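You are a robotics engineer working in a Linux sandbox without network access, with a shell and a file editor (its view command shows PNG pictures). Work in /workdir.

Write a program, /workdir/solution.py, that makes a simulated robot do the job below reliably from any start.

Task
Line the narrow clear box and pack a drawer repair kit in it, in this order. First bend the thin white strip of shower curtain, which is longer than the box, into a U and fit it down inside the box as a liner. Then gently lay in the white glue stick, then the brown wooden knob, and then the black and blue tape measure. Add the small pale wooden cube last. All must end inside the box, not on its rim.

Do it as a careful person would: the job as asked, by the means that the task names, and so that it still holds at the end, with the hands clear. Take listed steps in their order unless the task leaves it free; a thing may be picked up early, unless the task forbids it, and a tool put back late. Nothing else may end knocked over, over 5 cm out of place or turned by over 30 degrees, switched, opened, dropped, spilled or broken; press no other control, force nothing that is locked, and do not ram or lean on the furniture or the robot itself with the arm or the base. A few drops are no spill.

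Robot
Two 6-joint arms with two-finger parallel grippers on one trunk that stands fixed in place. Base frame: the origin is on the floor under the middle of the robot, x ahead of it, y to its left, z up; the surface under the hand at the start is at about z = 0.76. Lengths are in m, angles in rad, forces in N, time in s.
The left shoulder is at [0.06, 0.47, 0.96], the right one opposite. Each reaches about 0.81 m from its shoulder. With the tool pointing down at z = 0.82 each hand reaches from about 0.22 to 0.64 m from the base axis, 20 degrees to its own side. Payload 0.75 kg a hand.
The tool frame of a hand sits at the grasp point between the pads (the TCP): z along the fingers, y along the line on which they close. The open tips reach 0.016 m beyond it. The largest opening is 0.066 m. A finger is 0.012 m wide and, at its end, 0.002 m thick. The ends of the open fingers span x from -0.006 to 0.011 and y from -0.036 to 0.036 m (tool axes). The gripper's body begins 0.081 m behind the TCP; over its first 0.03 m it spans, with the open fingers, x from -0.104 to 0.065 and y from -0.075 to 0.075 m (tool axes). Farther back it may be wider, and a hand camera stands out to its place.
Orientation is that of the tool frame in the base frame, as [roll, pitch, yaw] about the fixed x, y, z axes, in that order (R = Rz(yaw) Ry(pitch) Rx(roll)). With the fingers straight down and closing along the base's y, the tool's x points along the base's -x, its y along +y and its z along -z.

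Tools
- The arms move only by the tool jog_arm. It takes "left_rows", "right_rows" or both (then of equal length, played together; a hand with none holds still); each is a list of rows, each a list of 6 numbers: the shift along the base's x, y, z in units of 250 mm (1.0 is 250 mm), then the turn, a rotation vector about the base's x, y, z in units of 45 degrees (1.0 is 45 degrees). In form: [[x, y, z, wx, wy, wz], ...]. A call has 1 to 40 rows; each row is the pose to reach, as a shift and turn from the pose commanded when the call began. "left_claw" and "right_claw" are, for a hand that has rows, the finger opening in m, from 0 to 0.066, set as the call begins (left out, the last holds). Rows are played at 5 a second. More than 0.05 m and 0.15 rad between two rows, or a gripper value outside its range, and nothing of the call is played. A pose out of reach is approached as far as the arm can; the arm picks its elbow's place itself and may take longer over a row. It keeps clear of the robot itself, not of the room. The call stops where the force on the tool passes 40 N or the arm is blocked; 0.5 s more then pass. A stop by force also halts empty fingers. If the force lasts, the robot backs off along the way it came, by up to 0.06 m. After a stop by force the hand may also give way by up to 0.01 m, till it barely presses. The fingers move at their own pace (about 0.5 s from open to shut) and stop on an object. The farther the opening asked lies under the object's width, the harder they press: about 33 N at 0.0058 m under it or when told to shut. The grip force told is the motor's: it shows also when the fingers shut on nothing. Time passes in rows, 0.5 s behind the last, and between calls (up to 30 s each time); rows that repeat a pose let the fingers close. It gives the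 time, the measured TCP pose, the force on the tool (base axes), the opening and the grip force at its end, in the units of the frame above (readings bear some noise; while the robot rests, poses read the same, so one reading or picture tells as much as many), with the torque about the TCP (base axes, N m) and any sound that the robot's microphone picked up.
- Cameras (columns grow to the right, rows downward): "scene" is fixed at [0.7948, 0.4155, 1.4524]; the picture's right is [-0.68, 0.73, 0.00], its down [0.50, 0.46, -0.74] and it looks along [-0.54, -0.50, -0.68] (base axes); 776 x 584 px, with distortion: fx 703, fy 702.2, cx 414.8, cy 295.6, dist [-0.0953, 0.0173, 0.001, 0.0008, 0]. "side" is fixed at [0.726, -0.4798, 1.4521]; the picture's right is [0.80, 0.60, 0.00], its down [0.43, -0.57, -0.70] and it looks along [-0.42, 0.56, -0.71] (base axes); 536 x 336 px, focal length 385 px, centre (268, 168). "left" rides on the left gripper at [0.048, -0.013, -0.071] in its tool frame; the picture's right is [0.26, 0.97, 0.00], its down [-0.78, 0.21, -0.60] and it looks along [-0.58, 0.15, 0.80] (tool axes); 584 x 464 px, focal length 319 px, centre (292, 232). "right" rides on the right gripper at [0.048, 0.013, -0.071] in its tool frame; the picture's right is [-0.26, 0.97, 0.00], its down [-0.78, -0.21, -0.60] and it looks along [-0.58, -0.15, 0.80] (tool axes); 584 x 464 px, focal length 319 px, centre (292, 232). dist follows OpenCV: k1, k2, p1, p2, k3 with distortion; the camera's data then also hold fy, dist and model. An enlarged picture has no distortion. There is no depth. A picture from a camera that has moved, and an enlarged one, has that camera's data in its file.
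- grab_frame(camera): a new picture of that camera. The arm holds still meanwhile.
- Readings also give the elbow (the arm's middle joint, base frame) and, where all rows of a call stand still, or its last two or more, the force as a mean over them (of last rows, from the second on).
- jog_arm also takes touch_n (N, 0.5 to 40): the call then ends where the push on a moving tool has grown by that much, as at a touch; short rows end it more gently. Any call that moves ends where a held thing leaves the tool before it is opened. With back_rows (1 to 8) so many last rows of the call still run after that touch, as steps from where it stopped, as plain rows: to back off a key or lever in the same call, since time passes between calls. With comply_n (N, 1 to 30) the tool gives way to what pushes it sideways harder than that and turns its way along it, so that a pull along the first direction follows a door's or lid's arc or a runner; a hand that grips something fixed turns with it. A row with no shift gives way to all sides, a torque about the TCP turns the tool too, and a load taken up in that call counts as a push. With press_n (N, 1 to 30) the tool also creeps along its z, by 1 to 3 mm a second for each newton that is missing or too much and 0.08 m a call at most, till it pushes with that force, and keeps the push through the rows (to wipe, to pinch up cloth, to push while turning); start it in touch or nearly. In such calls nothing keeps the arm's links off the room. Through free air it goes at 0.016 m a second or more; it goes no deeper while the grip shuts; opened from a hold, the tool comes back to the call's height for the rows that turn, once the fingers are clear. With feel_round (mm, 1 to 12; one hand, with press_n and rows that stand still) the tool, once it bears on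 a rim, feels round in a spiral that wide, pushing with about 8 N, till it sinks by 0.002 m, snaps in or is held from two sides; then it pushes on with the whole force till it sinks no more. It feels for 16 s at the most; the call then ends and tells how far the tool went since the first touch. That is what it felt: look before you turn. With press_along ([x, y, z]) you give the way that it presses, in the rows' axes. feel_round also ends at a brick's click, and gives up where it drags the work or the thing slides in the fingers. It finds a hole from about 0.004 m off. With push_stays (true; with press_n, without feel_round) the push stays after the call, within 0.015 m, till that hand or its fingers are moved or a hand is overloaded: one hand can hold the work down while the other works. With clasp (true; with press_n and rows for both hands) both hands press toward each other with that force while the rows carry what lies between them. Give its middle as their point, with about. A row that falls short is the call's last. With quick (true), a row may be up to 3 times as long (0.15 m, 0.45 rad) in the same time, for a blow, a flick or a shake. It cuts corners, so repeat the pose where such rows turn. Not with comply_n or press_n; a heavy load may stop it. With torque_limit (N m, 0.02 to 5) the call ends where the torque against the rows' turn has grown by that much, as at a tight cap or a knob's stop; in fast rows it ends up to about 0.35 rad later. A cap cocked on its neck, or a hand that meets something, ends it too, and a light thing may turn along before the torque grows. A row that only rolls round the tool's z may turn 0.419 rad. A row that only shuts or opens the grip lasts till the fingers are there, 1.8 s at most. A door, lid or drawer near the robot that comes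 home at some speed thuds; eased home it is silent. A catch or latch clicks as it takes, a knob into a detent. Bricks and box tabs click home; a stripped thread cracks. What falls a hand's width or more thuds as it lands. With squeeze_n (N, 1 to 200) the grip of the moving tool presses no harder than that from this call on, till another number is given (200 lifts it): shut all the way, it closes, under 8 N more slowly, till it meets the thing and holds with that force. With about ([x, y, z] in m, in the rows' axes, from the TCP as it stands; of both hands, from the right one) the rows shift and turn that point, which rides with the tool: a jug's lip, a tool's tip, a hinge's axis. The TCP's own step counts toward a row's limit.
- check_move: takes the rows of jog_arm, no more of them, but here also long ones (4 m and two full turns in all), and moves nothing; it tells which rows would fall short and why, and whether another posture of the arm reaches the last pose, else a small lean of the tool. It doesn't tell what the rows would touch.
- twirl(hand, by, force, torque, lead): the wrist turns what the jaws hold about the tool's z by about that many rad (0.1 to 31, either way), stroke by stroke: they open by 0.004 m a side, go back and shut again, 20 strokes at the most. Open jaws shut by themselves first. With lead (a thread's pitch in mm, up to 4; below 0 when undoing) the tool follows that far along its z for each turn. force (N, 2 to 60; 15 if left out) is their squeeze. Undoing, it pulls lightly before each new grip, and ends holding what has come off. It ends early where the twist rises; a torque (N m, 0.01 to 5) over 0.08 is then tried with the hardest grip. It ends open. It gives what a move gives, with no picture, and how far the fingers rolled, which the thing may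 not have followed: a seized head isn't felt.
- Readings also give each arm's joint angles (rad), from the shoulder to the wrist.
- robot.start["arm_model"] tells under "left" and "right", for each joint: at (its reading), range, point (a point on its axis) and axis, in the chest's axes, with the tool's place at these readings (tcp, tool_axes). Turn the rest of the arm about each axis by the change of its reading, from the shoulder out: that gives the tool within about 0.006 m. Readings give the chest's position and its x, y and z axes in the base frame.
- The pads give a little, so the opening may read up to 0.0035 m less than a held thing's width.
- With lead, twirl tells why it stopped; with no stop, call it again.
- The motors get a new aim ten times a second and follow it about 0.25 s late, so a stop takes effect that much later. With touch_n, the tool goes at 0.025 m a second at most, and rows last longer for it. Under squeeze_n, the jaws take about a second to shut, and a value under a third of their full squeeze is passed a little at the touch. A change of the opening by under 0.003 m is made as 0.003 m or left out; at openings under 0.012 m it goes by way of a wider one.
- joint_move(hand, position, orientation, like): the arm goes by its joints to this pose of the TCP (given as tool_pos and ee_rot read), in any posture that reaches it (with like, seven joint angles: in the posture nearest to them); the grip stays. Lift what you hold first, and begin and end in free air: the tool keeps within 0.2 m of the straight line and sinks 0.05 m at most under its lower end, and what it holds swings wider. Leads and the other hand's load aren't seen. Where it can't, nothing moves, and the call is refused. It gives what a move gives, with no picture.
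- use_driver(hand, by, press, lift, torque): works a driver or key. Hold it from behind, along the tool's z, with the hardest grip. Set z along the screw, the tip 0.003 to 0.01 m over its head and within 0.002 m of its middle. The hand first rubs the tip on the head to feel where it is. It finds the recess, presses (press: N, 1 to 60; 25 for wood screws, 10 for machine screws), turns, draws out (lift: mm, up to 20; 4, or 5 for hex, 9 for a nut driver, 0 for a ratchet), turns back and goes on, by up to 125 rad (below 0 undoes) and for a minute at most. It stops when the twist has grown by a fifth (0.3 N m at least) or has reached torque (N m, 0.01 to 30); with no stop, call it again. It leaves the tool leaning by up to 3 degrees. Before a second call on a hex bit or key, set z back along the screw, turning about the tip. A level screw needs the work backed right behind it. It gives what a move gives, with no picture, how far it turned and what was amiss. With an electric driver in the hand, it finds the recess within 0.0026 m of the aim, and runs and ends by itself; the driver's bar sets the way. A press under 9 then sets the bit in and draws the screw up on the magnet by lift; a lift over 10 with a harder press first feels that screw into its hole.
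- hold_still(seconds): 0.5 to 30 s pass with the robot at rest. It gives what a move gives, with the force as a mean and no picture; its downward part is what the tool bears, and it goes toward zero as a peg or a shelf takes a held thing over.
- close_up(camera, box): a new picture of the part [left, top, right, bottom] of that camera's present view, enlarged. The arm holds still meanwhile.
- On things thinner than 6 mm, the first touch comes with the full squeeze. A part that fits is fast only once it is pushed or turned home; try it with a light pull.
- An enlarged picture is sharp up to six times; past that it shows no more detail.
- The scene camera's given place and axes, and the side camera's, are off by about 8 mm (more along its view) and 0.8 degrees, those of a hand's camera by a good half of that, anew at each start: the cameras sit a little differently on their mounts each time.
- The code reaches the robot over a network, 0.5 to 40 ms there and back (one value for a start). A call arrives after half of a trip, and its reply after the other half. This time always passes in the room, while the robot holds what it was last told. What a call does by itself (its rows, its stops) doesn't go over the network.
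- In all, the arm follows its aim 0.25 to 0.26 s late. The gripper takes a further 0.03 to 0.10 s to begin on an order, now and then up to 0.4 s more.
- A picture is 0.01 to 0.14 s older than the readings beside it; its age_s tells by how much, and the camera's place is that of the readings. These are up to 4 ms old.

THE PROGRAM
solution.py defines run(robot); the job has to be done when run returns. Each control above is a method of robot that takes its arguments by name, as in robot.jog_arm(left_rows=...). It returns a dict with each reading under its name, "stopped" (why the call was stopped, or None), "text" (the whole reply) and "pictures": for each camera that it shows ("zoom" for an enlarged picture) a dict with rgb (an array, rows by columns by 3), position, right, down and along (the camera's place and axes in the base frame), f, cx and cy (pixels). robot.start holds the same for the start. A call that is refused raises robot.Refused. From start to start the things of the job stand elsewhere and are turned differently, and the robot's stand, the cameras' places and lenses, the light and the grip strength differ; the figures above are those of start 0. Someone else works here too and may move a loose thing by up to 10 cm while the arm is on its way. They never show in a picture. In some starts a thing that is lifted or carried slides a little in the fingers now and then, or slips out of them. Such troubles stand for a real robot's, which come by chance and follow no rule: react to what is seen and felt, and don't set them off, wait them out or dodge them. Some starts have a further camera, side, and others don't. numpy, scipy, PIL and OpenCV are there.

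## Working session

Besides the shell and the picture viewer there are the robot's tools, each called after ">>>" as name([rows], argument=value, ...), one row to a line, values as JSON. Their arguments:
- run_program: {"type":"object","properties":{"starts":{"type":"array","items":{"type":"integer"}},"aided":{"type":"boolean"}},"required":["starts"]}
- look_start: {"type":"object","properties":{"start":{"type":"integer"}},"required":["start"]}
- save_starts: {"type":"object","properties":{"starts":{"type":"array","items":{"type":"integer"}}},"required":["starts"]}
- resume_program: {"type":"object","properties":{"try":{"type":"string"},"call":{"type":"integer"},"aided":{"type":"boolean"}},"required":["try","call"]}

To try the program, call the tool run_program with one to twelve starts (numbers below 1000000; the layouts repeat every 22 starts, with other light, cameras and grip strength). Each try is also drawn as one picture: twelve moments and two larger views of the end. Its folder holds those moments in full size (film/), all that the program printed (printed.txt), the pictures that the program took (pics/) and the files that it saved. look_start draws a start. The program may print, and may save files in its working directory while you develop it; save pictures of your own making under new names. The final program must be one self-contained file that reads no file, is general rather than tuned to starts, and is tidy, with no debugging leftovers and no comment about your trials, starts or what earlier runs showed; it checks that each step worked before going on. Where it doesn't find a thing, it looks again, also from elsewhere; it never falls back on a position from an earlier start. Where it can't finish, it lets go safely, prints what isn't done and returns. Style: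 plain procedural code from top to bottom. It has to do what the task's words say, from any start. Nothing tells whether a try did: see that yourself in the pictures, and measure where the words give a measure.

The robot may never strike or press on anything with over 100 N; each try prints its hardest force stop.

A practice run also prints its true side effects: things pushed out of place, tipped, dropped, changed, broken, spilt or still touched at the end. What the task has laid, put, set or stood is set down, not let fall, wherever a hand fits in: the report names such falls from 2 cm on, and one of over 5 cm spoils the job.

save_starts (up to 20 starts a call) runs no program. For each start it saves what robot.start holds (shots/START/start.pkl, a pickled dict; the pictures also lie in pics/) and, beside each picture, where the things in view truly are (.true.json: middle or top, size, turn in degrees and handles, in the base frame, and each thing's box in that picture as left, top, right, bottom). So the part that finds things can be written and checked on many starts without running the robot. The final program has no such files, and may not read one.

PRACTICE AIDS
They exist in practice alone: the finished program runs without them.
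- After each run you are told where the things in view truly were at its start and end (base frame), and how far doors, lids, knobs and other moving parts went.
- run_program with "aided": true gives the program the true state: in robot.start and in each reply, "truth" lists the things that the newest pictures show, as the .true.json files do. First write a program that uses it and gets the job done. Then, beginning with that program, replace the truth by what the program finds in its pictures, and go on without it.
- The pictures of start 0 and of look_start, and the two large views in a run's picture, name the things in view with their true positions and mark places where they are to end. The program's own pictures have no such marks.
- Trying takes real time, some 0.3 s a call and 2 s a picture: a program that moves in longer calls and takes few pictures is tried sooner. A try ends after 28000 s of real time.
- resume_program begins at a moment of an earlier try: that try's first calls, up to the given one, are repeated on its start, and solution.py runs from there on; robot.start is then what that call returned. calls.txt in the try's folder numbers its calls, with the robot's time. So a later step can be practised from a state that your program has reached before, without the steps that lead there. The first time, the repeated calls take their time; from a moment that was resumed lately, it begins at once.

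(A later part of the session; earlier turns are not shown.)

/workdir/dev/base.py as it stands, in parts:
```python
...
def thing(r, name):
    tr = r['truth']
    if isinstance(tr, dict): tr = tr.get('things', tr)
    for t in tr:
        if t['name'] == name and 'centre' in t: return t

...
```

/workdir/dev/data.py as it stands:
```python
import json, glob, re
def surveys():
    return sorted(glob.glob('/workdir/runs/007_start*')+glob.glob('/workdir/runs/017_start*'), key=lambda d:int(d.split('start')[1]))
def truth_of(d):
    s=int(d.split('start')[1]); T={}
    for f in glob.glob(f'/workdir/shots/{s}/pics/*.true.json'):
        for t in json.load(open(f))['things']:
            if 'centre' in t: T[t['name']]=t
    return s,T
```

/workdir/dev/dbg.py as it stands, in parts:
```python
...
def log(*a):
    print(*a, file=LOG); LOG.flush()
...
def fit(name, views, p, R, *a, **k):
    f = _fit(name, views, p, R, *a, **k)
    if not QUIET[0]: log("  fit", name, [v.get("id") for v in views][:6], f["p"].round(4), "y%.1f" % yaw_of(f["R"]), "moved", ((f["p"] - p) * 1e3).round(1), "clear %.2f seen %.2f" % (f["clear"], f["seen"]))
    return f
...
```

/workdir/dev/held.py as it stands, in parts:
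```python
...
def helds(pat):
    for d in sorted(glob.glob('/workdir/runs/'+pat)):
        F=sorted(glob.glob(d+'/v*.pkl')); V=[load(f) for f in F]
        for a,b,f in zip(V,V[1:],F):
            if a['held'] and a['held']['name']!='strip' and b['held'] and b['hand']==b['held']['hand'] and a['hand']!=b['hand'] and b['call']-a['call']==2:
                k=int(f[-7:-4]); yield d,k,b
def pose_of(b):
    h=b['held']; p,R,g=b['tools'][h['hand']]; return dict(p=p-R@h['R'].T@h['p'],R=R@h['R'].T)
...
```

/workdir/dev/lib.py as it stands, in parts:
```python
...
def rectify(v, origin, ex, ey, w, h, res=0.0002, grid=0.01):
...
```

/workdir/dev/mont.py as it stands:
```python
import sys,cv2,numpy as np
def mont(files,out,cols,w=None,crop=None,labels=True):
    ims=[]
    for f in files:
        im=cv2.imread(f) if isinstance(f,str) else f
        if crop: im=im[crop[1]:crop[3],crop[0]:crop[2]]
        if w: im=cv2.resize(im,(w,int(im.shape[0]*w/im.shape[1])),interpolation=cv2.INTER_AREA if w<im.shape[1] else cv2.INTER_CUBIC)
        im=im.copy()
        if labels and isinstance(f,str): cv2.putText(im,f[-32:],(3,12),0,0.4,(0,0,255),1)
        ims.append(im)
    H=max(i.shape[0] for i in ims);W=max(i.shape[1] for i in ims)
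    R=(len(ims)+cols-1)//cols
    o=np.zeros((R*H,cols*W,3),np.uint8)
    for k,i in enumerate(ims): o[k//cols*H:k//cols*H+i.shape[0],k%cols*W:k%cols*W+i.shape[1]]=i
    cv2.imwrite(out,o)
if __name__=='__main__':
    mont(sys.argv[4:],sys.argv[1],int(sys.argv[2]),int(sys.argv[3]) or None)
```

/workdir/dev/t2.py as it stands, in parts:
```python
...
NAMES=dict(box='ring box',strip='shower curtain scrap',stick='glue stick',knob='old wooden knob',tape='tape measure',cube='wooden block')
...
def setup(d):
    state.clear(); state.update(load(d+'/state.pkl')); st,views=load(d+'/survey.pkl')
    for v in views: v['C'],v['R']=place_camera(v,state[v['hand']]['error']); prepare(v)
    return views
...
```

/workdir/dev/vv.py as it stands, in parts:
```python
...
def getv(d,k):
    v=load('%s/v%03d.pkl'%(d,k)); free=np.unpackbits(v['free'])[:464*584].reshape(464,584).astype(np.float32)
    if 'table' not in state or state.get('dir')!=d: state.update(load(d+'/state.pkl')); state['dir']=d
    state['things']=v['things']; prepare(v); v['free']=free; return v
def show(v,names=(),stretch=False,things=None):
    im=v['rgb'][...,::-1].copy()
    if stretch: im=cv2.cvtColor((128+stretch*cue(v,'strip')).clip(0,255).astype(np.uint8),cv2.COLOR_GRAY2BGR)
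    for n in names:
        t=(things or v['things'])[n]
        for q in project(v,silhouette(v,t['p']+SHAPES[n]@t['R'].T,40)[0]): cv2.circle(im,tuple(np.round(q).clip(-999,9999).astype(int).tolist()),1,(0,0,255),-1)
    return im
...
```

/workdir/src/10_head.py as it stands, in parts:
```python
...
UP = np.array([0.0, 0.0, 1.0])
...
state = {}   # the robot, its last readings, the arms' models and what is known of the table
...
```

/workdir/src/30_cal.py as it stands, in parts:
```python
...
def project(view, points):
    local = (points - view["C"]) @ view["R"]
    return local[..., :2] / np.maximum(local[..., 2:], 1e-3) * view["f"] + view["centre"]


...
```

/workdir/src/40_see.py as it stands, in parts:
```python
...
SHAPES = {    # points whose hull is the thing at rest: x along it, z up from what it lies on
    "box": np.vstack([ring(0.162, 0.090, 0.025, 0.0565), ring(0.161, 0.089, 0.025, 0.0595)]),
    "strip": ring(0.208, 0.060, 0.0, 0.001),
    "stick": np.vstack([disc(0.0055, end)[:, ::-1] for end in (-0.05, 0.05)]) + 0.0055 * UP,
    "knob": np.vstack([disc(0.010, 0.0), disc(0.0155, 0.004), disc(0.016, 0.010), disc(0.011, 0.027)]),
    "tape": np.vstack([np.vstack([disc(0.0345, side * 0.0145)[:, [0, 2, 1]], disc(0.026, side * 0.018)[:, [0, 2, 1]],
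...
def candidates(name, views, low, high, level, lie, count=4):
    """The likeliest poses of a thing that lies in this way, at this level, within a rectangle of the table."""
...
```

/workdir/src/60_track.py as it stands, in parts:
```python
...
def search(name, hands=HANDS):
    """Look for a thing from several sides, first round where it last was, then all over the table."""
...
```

View /tmp/m.png

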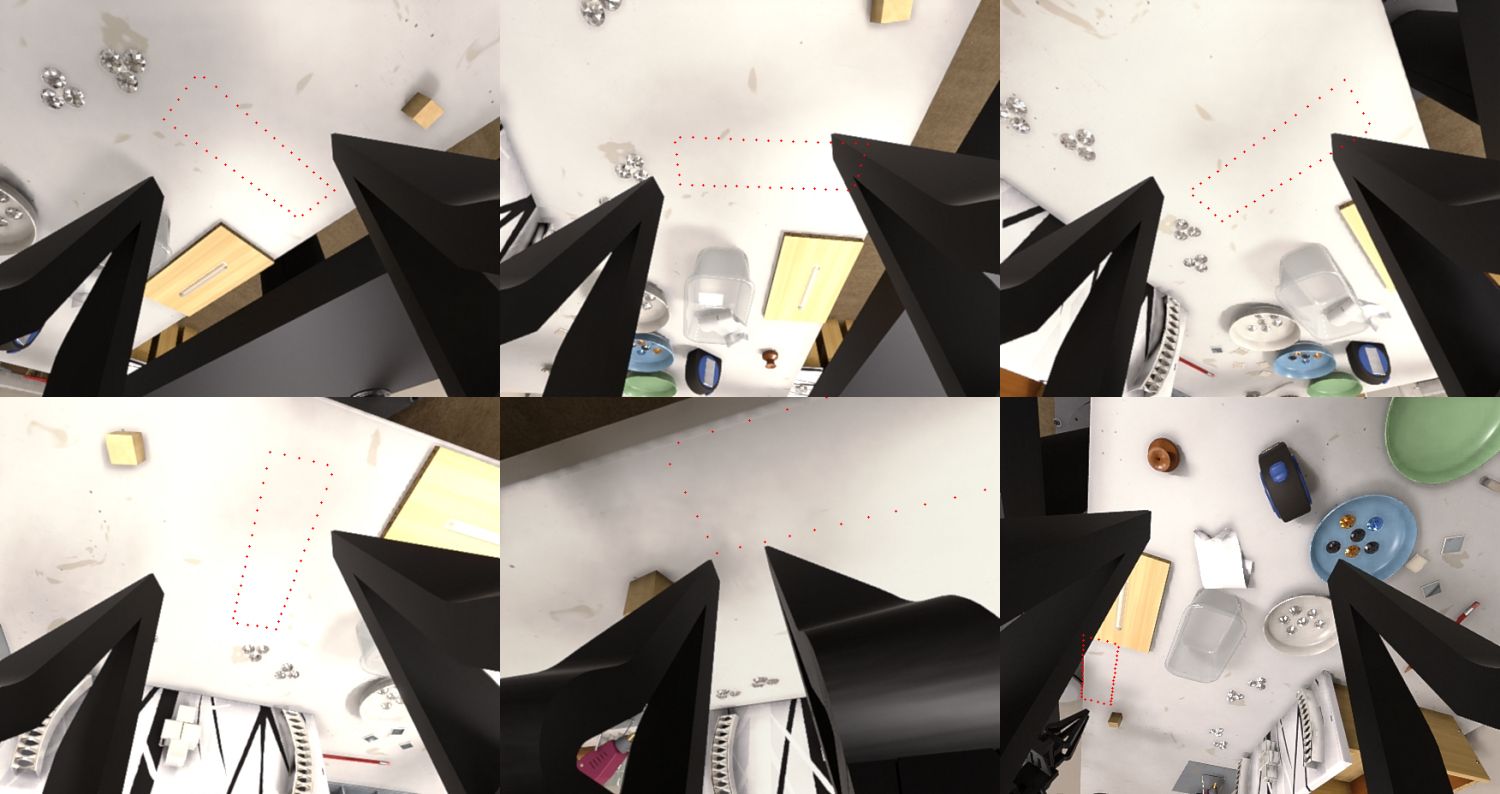

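```bash
cd /workdir/dev; cat lib.py vv.py t2.py | head -90
```

```text
import glob, pickle, time, sys
for _f in sorted(glob.glob('/workdir/src/[0-9]*.py')): exec(compile(open(_f).read(), _f, 'exec'))
np.set_printoptions(suppress=True, linewidth=200, precision=4)
from mont import mont
def load(p): return pickle.load(open(p, 'rb'))
def rectify(v, origin, ex, ey, w, h, res=0.0002, grid=0.01):
    a = np.arange(-w, w, res); b = np.arange(-h, h, res)
    P = np.array(origin) + a[None, :, None] * np.array(ex) + b[:, None, None] * np.array(ey)
    uv = project(v, P).astype(np.float32)
    im = cv2.remap(v['rgb'], uv[..., 0], uv[..., 1], cv2.INTER_CUBIC)[..., ::-1].copy()
    if grid:
        for x in np.arange(-0.2, 0.2, grid):
            for y in np.arange(-0.2, 0.2, grid):
                if abs(x) < w and abs(y) < h:
                    cv2.circle(im, (int(round((x + w) / res)), int(round((y + h) / res))), 3 if abs(x) < 1e-6 or abs(y) < 1e-6 else 1, (0, 0, 255), -1)
    return im
from lib import *
def getv(d,k):
    v=load('%s/v%03d.pkl'%(d,k)); free=np.unpackbits(v['free'])[:464*584].reshape(464,584).astype(np.float32)
    if 'table' not in state or state.get('dir')!=d: state.update(load(d+'/state.pkl')); state['dir']=d
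    state['things']=v['things']; prepare(v); v['free']=free; return v
def show(v,names=(),stretch=False,things=None):
    im=v['rgb'][...,::-1].copy()
    if stretch: im=cv2.cvtColor((128+stretch*cue(v,'strip')).clip(0,255).astype(np.uint8),cv2.COLOR_GRAY2BGR)
    for n in names:
        t=(things or v['things'])[n]
        for q in project(v,silhouette(v,t['p']+SHAPES[n]@t['R'].T,40)[0]): cv2.circle(im,tuple(np.round(q).clip(-999,9999).astype(int).tolist()),1,(0,0,255),-1)
    return im
if __name__=='__main__':
    ims=[]
    for a in sys.argv[4:]:
        d,k=a.split(':'); v=getv('/workdir/runs/'+d,int(k)); ims.append(show(v,[n for n in sys.argv[2].split(',') if n],int(sys.argv[3])))
    mont(ims,'/tmp/m.png',int(sys.argv[1]),500 if int(sys.argv[1])<4 else 390)
import sys; sys.path.insert(0,'/workdir/dev')
from lib import *
from data import *
NAMES=dict(box='ring box',strip='shower curtain scrap',stick='glue stick',knob='old wooden knob',tape='tape measure',cube='wooden block')
def tyaw(n,t):
    if n=='strip':
        c=np.array(t['own_corners']); d=c[2]-c[1]; return np.degrees(np.arctan2(d[1],d[0]))
    return t['yaw']+(90 if n=='stick' else 0)
def setup(d):
    state.clear(); state.update(load(d+'/state.pkl')); st,views=load(d+'/survey.pkl')
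    for v in views: v['C'],v['R']=place_camera(v,state[v['hand']]['error']); prepare(v)
    return views
if __name__=='__main__':
  for d in surveys():
    views=setup(d); s,T=truth_of(d); print('start',s)
    for n in sys.argv[1:] or NAMES:
        t0=time.time(); t=T[NAMES[n]]
        c=candidates(n,views,(0.2,-0.55),(0.56,0.45),state['table']+(0.009 if n=='stick' else 0))
        t1=time.time()
        F=[fit(n,views,p,R) for p,R in c]
        f=F[0]; per=90 if n=='cube' else 180
        dy=(np.degrees(np.arctan2(f['R'][1,0],f['R'][0,0]))-tyaw(n,t)+per/2)%per-per/2
        print('  %-5s'%n,'err',((f['p']-t['centre'])[:2]*1e3).round(1),'yaw %.1f'%dy,'coarse',((c[0][0]-f['p'])[:2]*1e3).round(0),' '.join('%.2f/%.1f'%(g['clear'],g['seen']) for g in F),'t %.1f %.1f'%(t1-t0,time.time()-t1))
```

```bash
cd /workdir/dev; cat > t11.py <<'EOF'
from held import *
def slide(name,views,thing):
    drops=np.arange(-0.004,0.03,0.002)
    res=[fit(name,views,thing['p']-d*UP,thing['R'],0.0015,np.eye(6)[:2]) for d in drops]
    return drops,np.array([r['clear'] for r in res]),np.array([r['seen'] for r in res])
for d,k,b in helds(sys.argv[1]):
    n=b['held']['name']
    if n not in sys.argv[2]: continue
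    th=pose_of(b); T=b['truth']; t=T[NAMES[n]]; g=b['things']['box']['p']-np.r_[T['ring box']['centre'][:2],0.76]
    c=th['p']+th['R']@(SHAPES[n].max(0)+SHAPES[n].min(0))/2
    views=[getv(d,k),getv(d,k+1)]
    t0=time.time()
    ways=np.eye(6)[:3]
    stays=fit(n,views,th['p'],th['R'],0.003,ways); slid=fit(n,views,th['p']-0.012*UP,th['R'],0.012,ways*[0.25,0.25,1,1,1,1])
    true=-(t['centre']+g-c)[2]*1e3
    if n=='tape' or slid['clear']>stays['clear']+0.03: print(d[-11:].replace('_start','_'),n,'true %.0f'%true,'stays %.0f %.2f'%((th['p']-stays['p'])[2]*1e3,stays['clear']),'slid %.0f %.2f'%((th['p']-slid['p'])[2]*1e3,slid['clear']))
EOF
OMP_NUM_THREADS=1 python3 t11.py '02[89]*' "stick knob tape cube"
```

```text
028_11 tape true -0 stays -1 0.42 slid 0 0.41
028_12 stick true -2 stays -3 0.33 slid 8 0.38
028_12 tape true -1 stays -2 0.53 slid -2 0.53
028_20 tape true -0 stays 0 0.55 slid -1 0.56
/028_6 tape true -1 stays -7 0.54 slid -7 0.54
/028_7 tape true 0 stays 0 0.51 slid 0 0.51
/028_8 tape true 1 stays -0 0.43 slid -1 0.47
029_10 tape true 18 stays 7 0.46 slid 18 0.52
029_11 tape true -1 stays -0 0.45 slid -6 0.53
029_13 tape true -2 stays -2 0.51 slid -2 0.51
029_15 stick true -2 stays 1 0.26 slid 6 0.32
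029_15 tape true 1 stays -1 0.50 slid -2 0.52
029_16 tape true 4 stays 2 0.64 slid 2 0.64
029_17 tape true -0 stays -5 0.47 slid -3 0.49
029_18 tape true 1 stays -1 0.51 slid -2 0.49
029_19 tape true -1 stays -1 0.50 slid -1 0.50
029_22 tape true -0 stays 0 0.52 slid 0 0.52
029_23 tape true 6 stays 5 0.57 slid 5 0.57
029_24 tape true -3 stays -4 0.57 slid -4 0.56
029_25 tape true -1 stays -2 0.50 slid -6 0.53
```

```bash
cd /workdir/dev; OMP_NUM_THREADS=1 python3 - <<'EOF'
from t2 import *
for d in ('030_start17','029_start17','029_start23'):
    views=setup('/workdir/runs/'+d)
    for p,R in candidates('strip',views,(0.2,-0.56),(0.6,0.46),state['table'],np.eye(3),6):
        f=fit('strip',views,p,R); print(d,p.round(3),f['p'].round(3),'%.0f %.2f %.1f'%(np.degrees(np.arctan2(f['R'][1,0],f['R'][0,0])),f['clear'],f['seen']))
views=setup('/workdir/runs/030_start17')
ims=[rectify(v,[0.37,-0.2,0.76],[1,0,0],[0,-1,0],0.15,0.08,0.0008,0) for v in views[:12]]
mont(ims,'/tmp/m.png',4,375)
EOF
```

```text
030_start17 [ 0.248 -0.012  0.759] [ 0.251 -0.011  0.759] 90 0.42 6.1
030_start17 [0.248 0.01  0.759] [0.245 0.024 0.759] 91 0.35 6.1
030_start17 [ 0.248 -0.062  0.759] [ 0.249 -0.058  0.759] 88 0.41 5.5
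030_start17 [ 0.248 -0.042  0.759] [ 0.247 -0.043  0.759] 91 0.40 5.6
030_start17 [ 0.366 -0.202  0.759] [ 0.367 -0.201  0.759] 4 0.61 7.3
030_start17 [ 0.248 -0.082  0.759] [ 0.249 -0.066  0.759] 88 0.41 5.5
029_start17 [ 0.248 -0.012  0.759] [ 0.25  -0.01   0.759] 90 0.44 6.2
029_start17 [0.248 0.01  0.759] [0.25  0.008 0.759] 90 0.40 6.2
029_start17 [ 0.366 -0.202  0.759] [ 0.365 -0.202  0.759] 4 0.61 7.3
029_start17 [ 0.248 -0.042  0.759] [ 0.249 -0.044  0.759] 89 0.41 5.8
029_start17 [ 0.246 -0.064  0.759] [ 0.249 -0.057  0.759] 89 0.42 5.7
029_start17 [ 0.246 -0.11   0.759] [ 0.248 -0.083  0.759] 88 0.42 5.3
029_start23 [ 0.37  -0.204  0.762] [ 0.369 -0.205  0.762] 4 0.63 8.4
029_start23 [0.254 0.008 0.762] [0.257 0.004 0.762] 89 0.38 6.5
029_start23 [ 0.254 -0.014  0.762] [ 0.257 -0.01   0.762] 90 0.39 6.6
029_start23 [0.254 0.032 0.762] [0.252 0.062 0.762] 89 0.38 5.5
029_start23 [ 0.252 -0.214  0.762] [ 0.251 -0.213  0.762] 89 0.39 6.0
029_start23 [0.254 0.05  0.762] [0.256 0.045 0.762] 91 0.34 6.0
```

View /tmp/m.png

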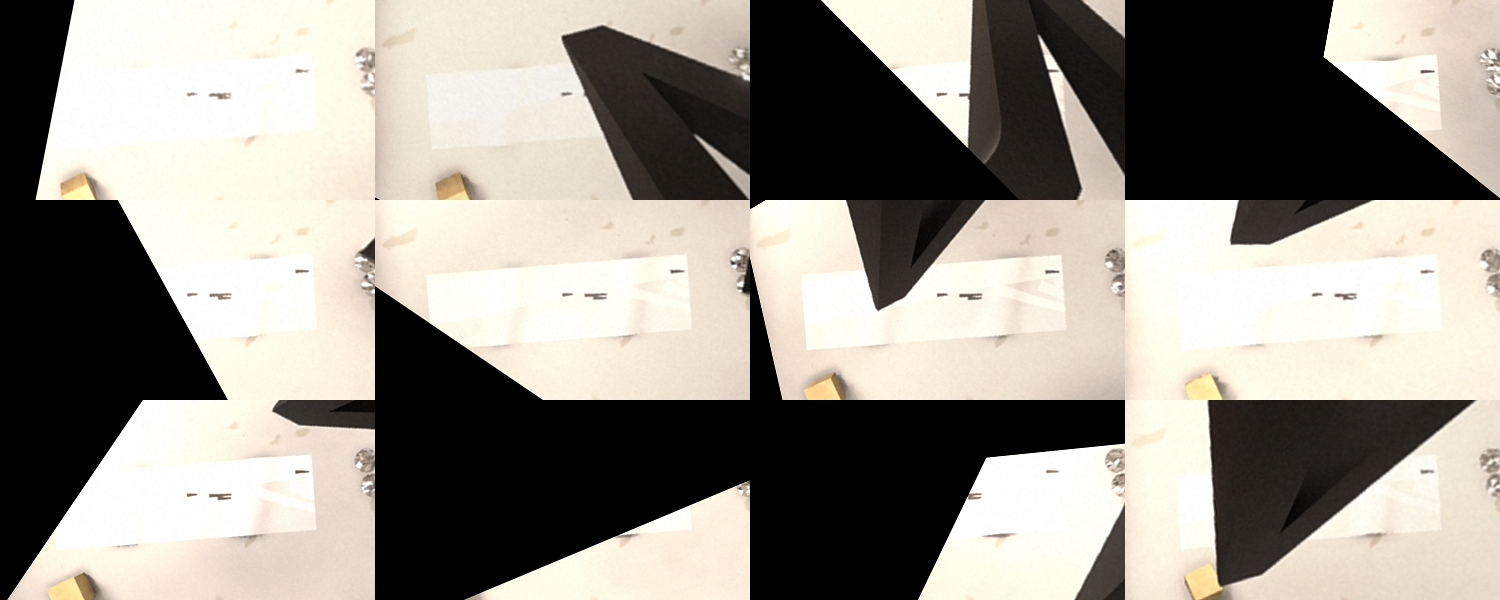

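```bash
cd /workdir; python3 - <<'EOF'
import glob,re
R={}
for d in sorted(glob.glob('runs/02[89]*')):
    L=open(d+'/log.txt').read()
    for part in L.split('INSPECT')[1:]:
        part=re.split(r'PACK|TAKE',part)[0]
        m=re.search(r'fit (stick|knob|tape|cube) .*moved \[(.*?)\] clear ([\d.-]+) seen ([\d.]+)',part)
        if m: R.setdefault(m.group(1),[]).append('%s/%.1f(%.0f)'%(m.group(3),float(m.group(4)),sum(float(x)**2 for x in m.group(2).split())**.5))
for k,v in R.items(): print(k,' '.join(v))
EOF
cd dev; OMP_NUM_THREADS=1 python3 - <<'EOF'
from vv import *
import re
ims=[]
for s in (13,18,23,25):
    d='/workdir/runs/029_start%d'%s; L=open(d+'/log.txt').read()
    for part in L.split('INSPECT')[2:]:
        k=int(re.search(r'look (\d+)',part).group(1)); v=getv(d,k); b=v['things']['box']; m=project(v,b['p']+0.03*UP).astype(int); h=int(0.11*v['f']/np.linalg.norm(v['C']-b['p']-0.04*UP))
        im=cv2.copyMakeBorder(show(v),300,300,300,300,cv2.BORDER_CONSTANT)
        ims.append(cv2.resize(im[300+m[1]-h:300+m[1]+h,300+m[0]-h:300+m[0]+h],(300,300),interpolation=cv2.INTER_CUBIC))
mont(ims,'/tmp/m.png',4,260)
EOF
```

```text
stick 0.40/2.0(9) 0.40/2.0(12) 0.37/2.0(2) 0.34/2.0(7) 0.31/2.0(8) 0.46/2.0(12) 0.55/2.0(4) 0.28/2.0(3) 0.39/2.0(3) 0.41/2.0(2) 0.43/2.0(11) 0.37/2.0(10) 0.40/2.0(4) 0.43/2.0(8) 0.37/2.0(15) 0.31/2.0(4) 0.35/2.0(5) 0.32/2.0(5) 0.28/2.0(10)
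knob 0.52/2.0(1) 0.58/2.0(2) 0.51/2.0(7) 0.56/2.0(2) 0.52/2.0(3) 0.48/2.0(2) 0.52/2.0(3) 0.45/2.0(3) 0.57/2.0(4) 0.53/2.0(1) 0.56/2.0(3) 0.49/2.0(2) 0.58/2.0(1) 0.45/2.0(4) 0.55/2.0(3) 0.59/2.0(1) 0.52/2.0(2) 0.56/2.0(1) 0.61/2.0(5)
tape 0.54/2.0(10) 0.51/2.0(4) 0.74/2.0(4) 0.66/2.0(1) 0.67/2.0(0) 0.46/2.0(5) 0.56/2.0(7) 0.67/2.0(4) 0.65/2.0(1) 0.72/2.0(5) 0.63/2.0(2) 0.63/2.0(3) 0.55/2.0(2) 0.63/2.0(2) 0.68/2.0(2) 0.63/2.0(4) 0.65/2.0(2) 0.54/2.0(3)
cube 0.72/2.0(1) 0.59/2.0(3) 0.66/2.0(2) 0.63/2.0(2) 0.67/2.0(4) 0.51/2.0(4) 0.73/2.0(3) 0.59/2.0(1) 0.65/2.0(1) 0.65/2.0(4) 0.56/2.0(1) 0.51/2.0(2) 0.61/2.0(1) 0.52/2.0(1) 0.45/2.0(1) 0.57/2.0(0) 0.63/2.0(1)
```

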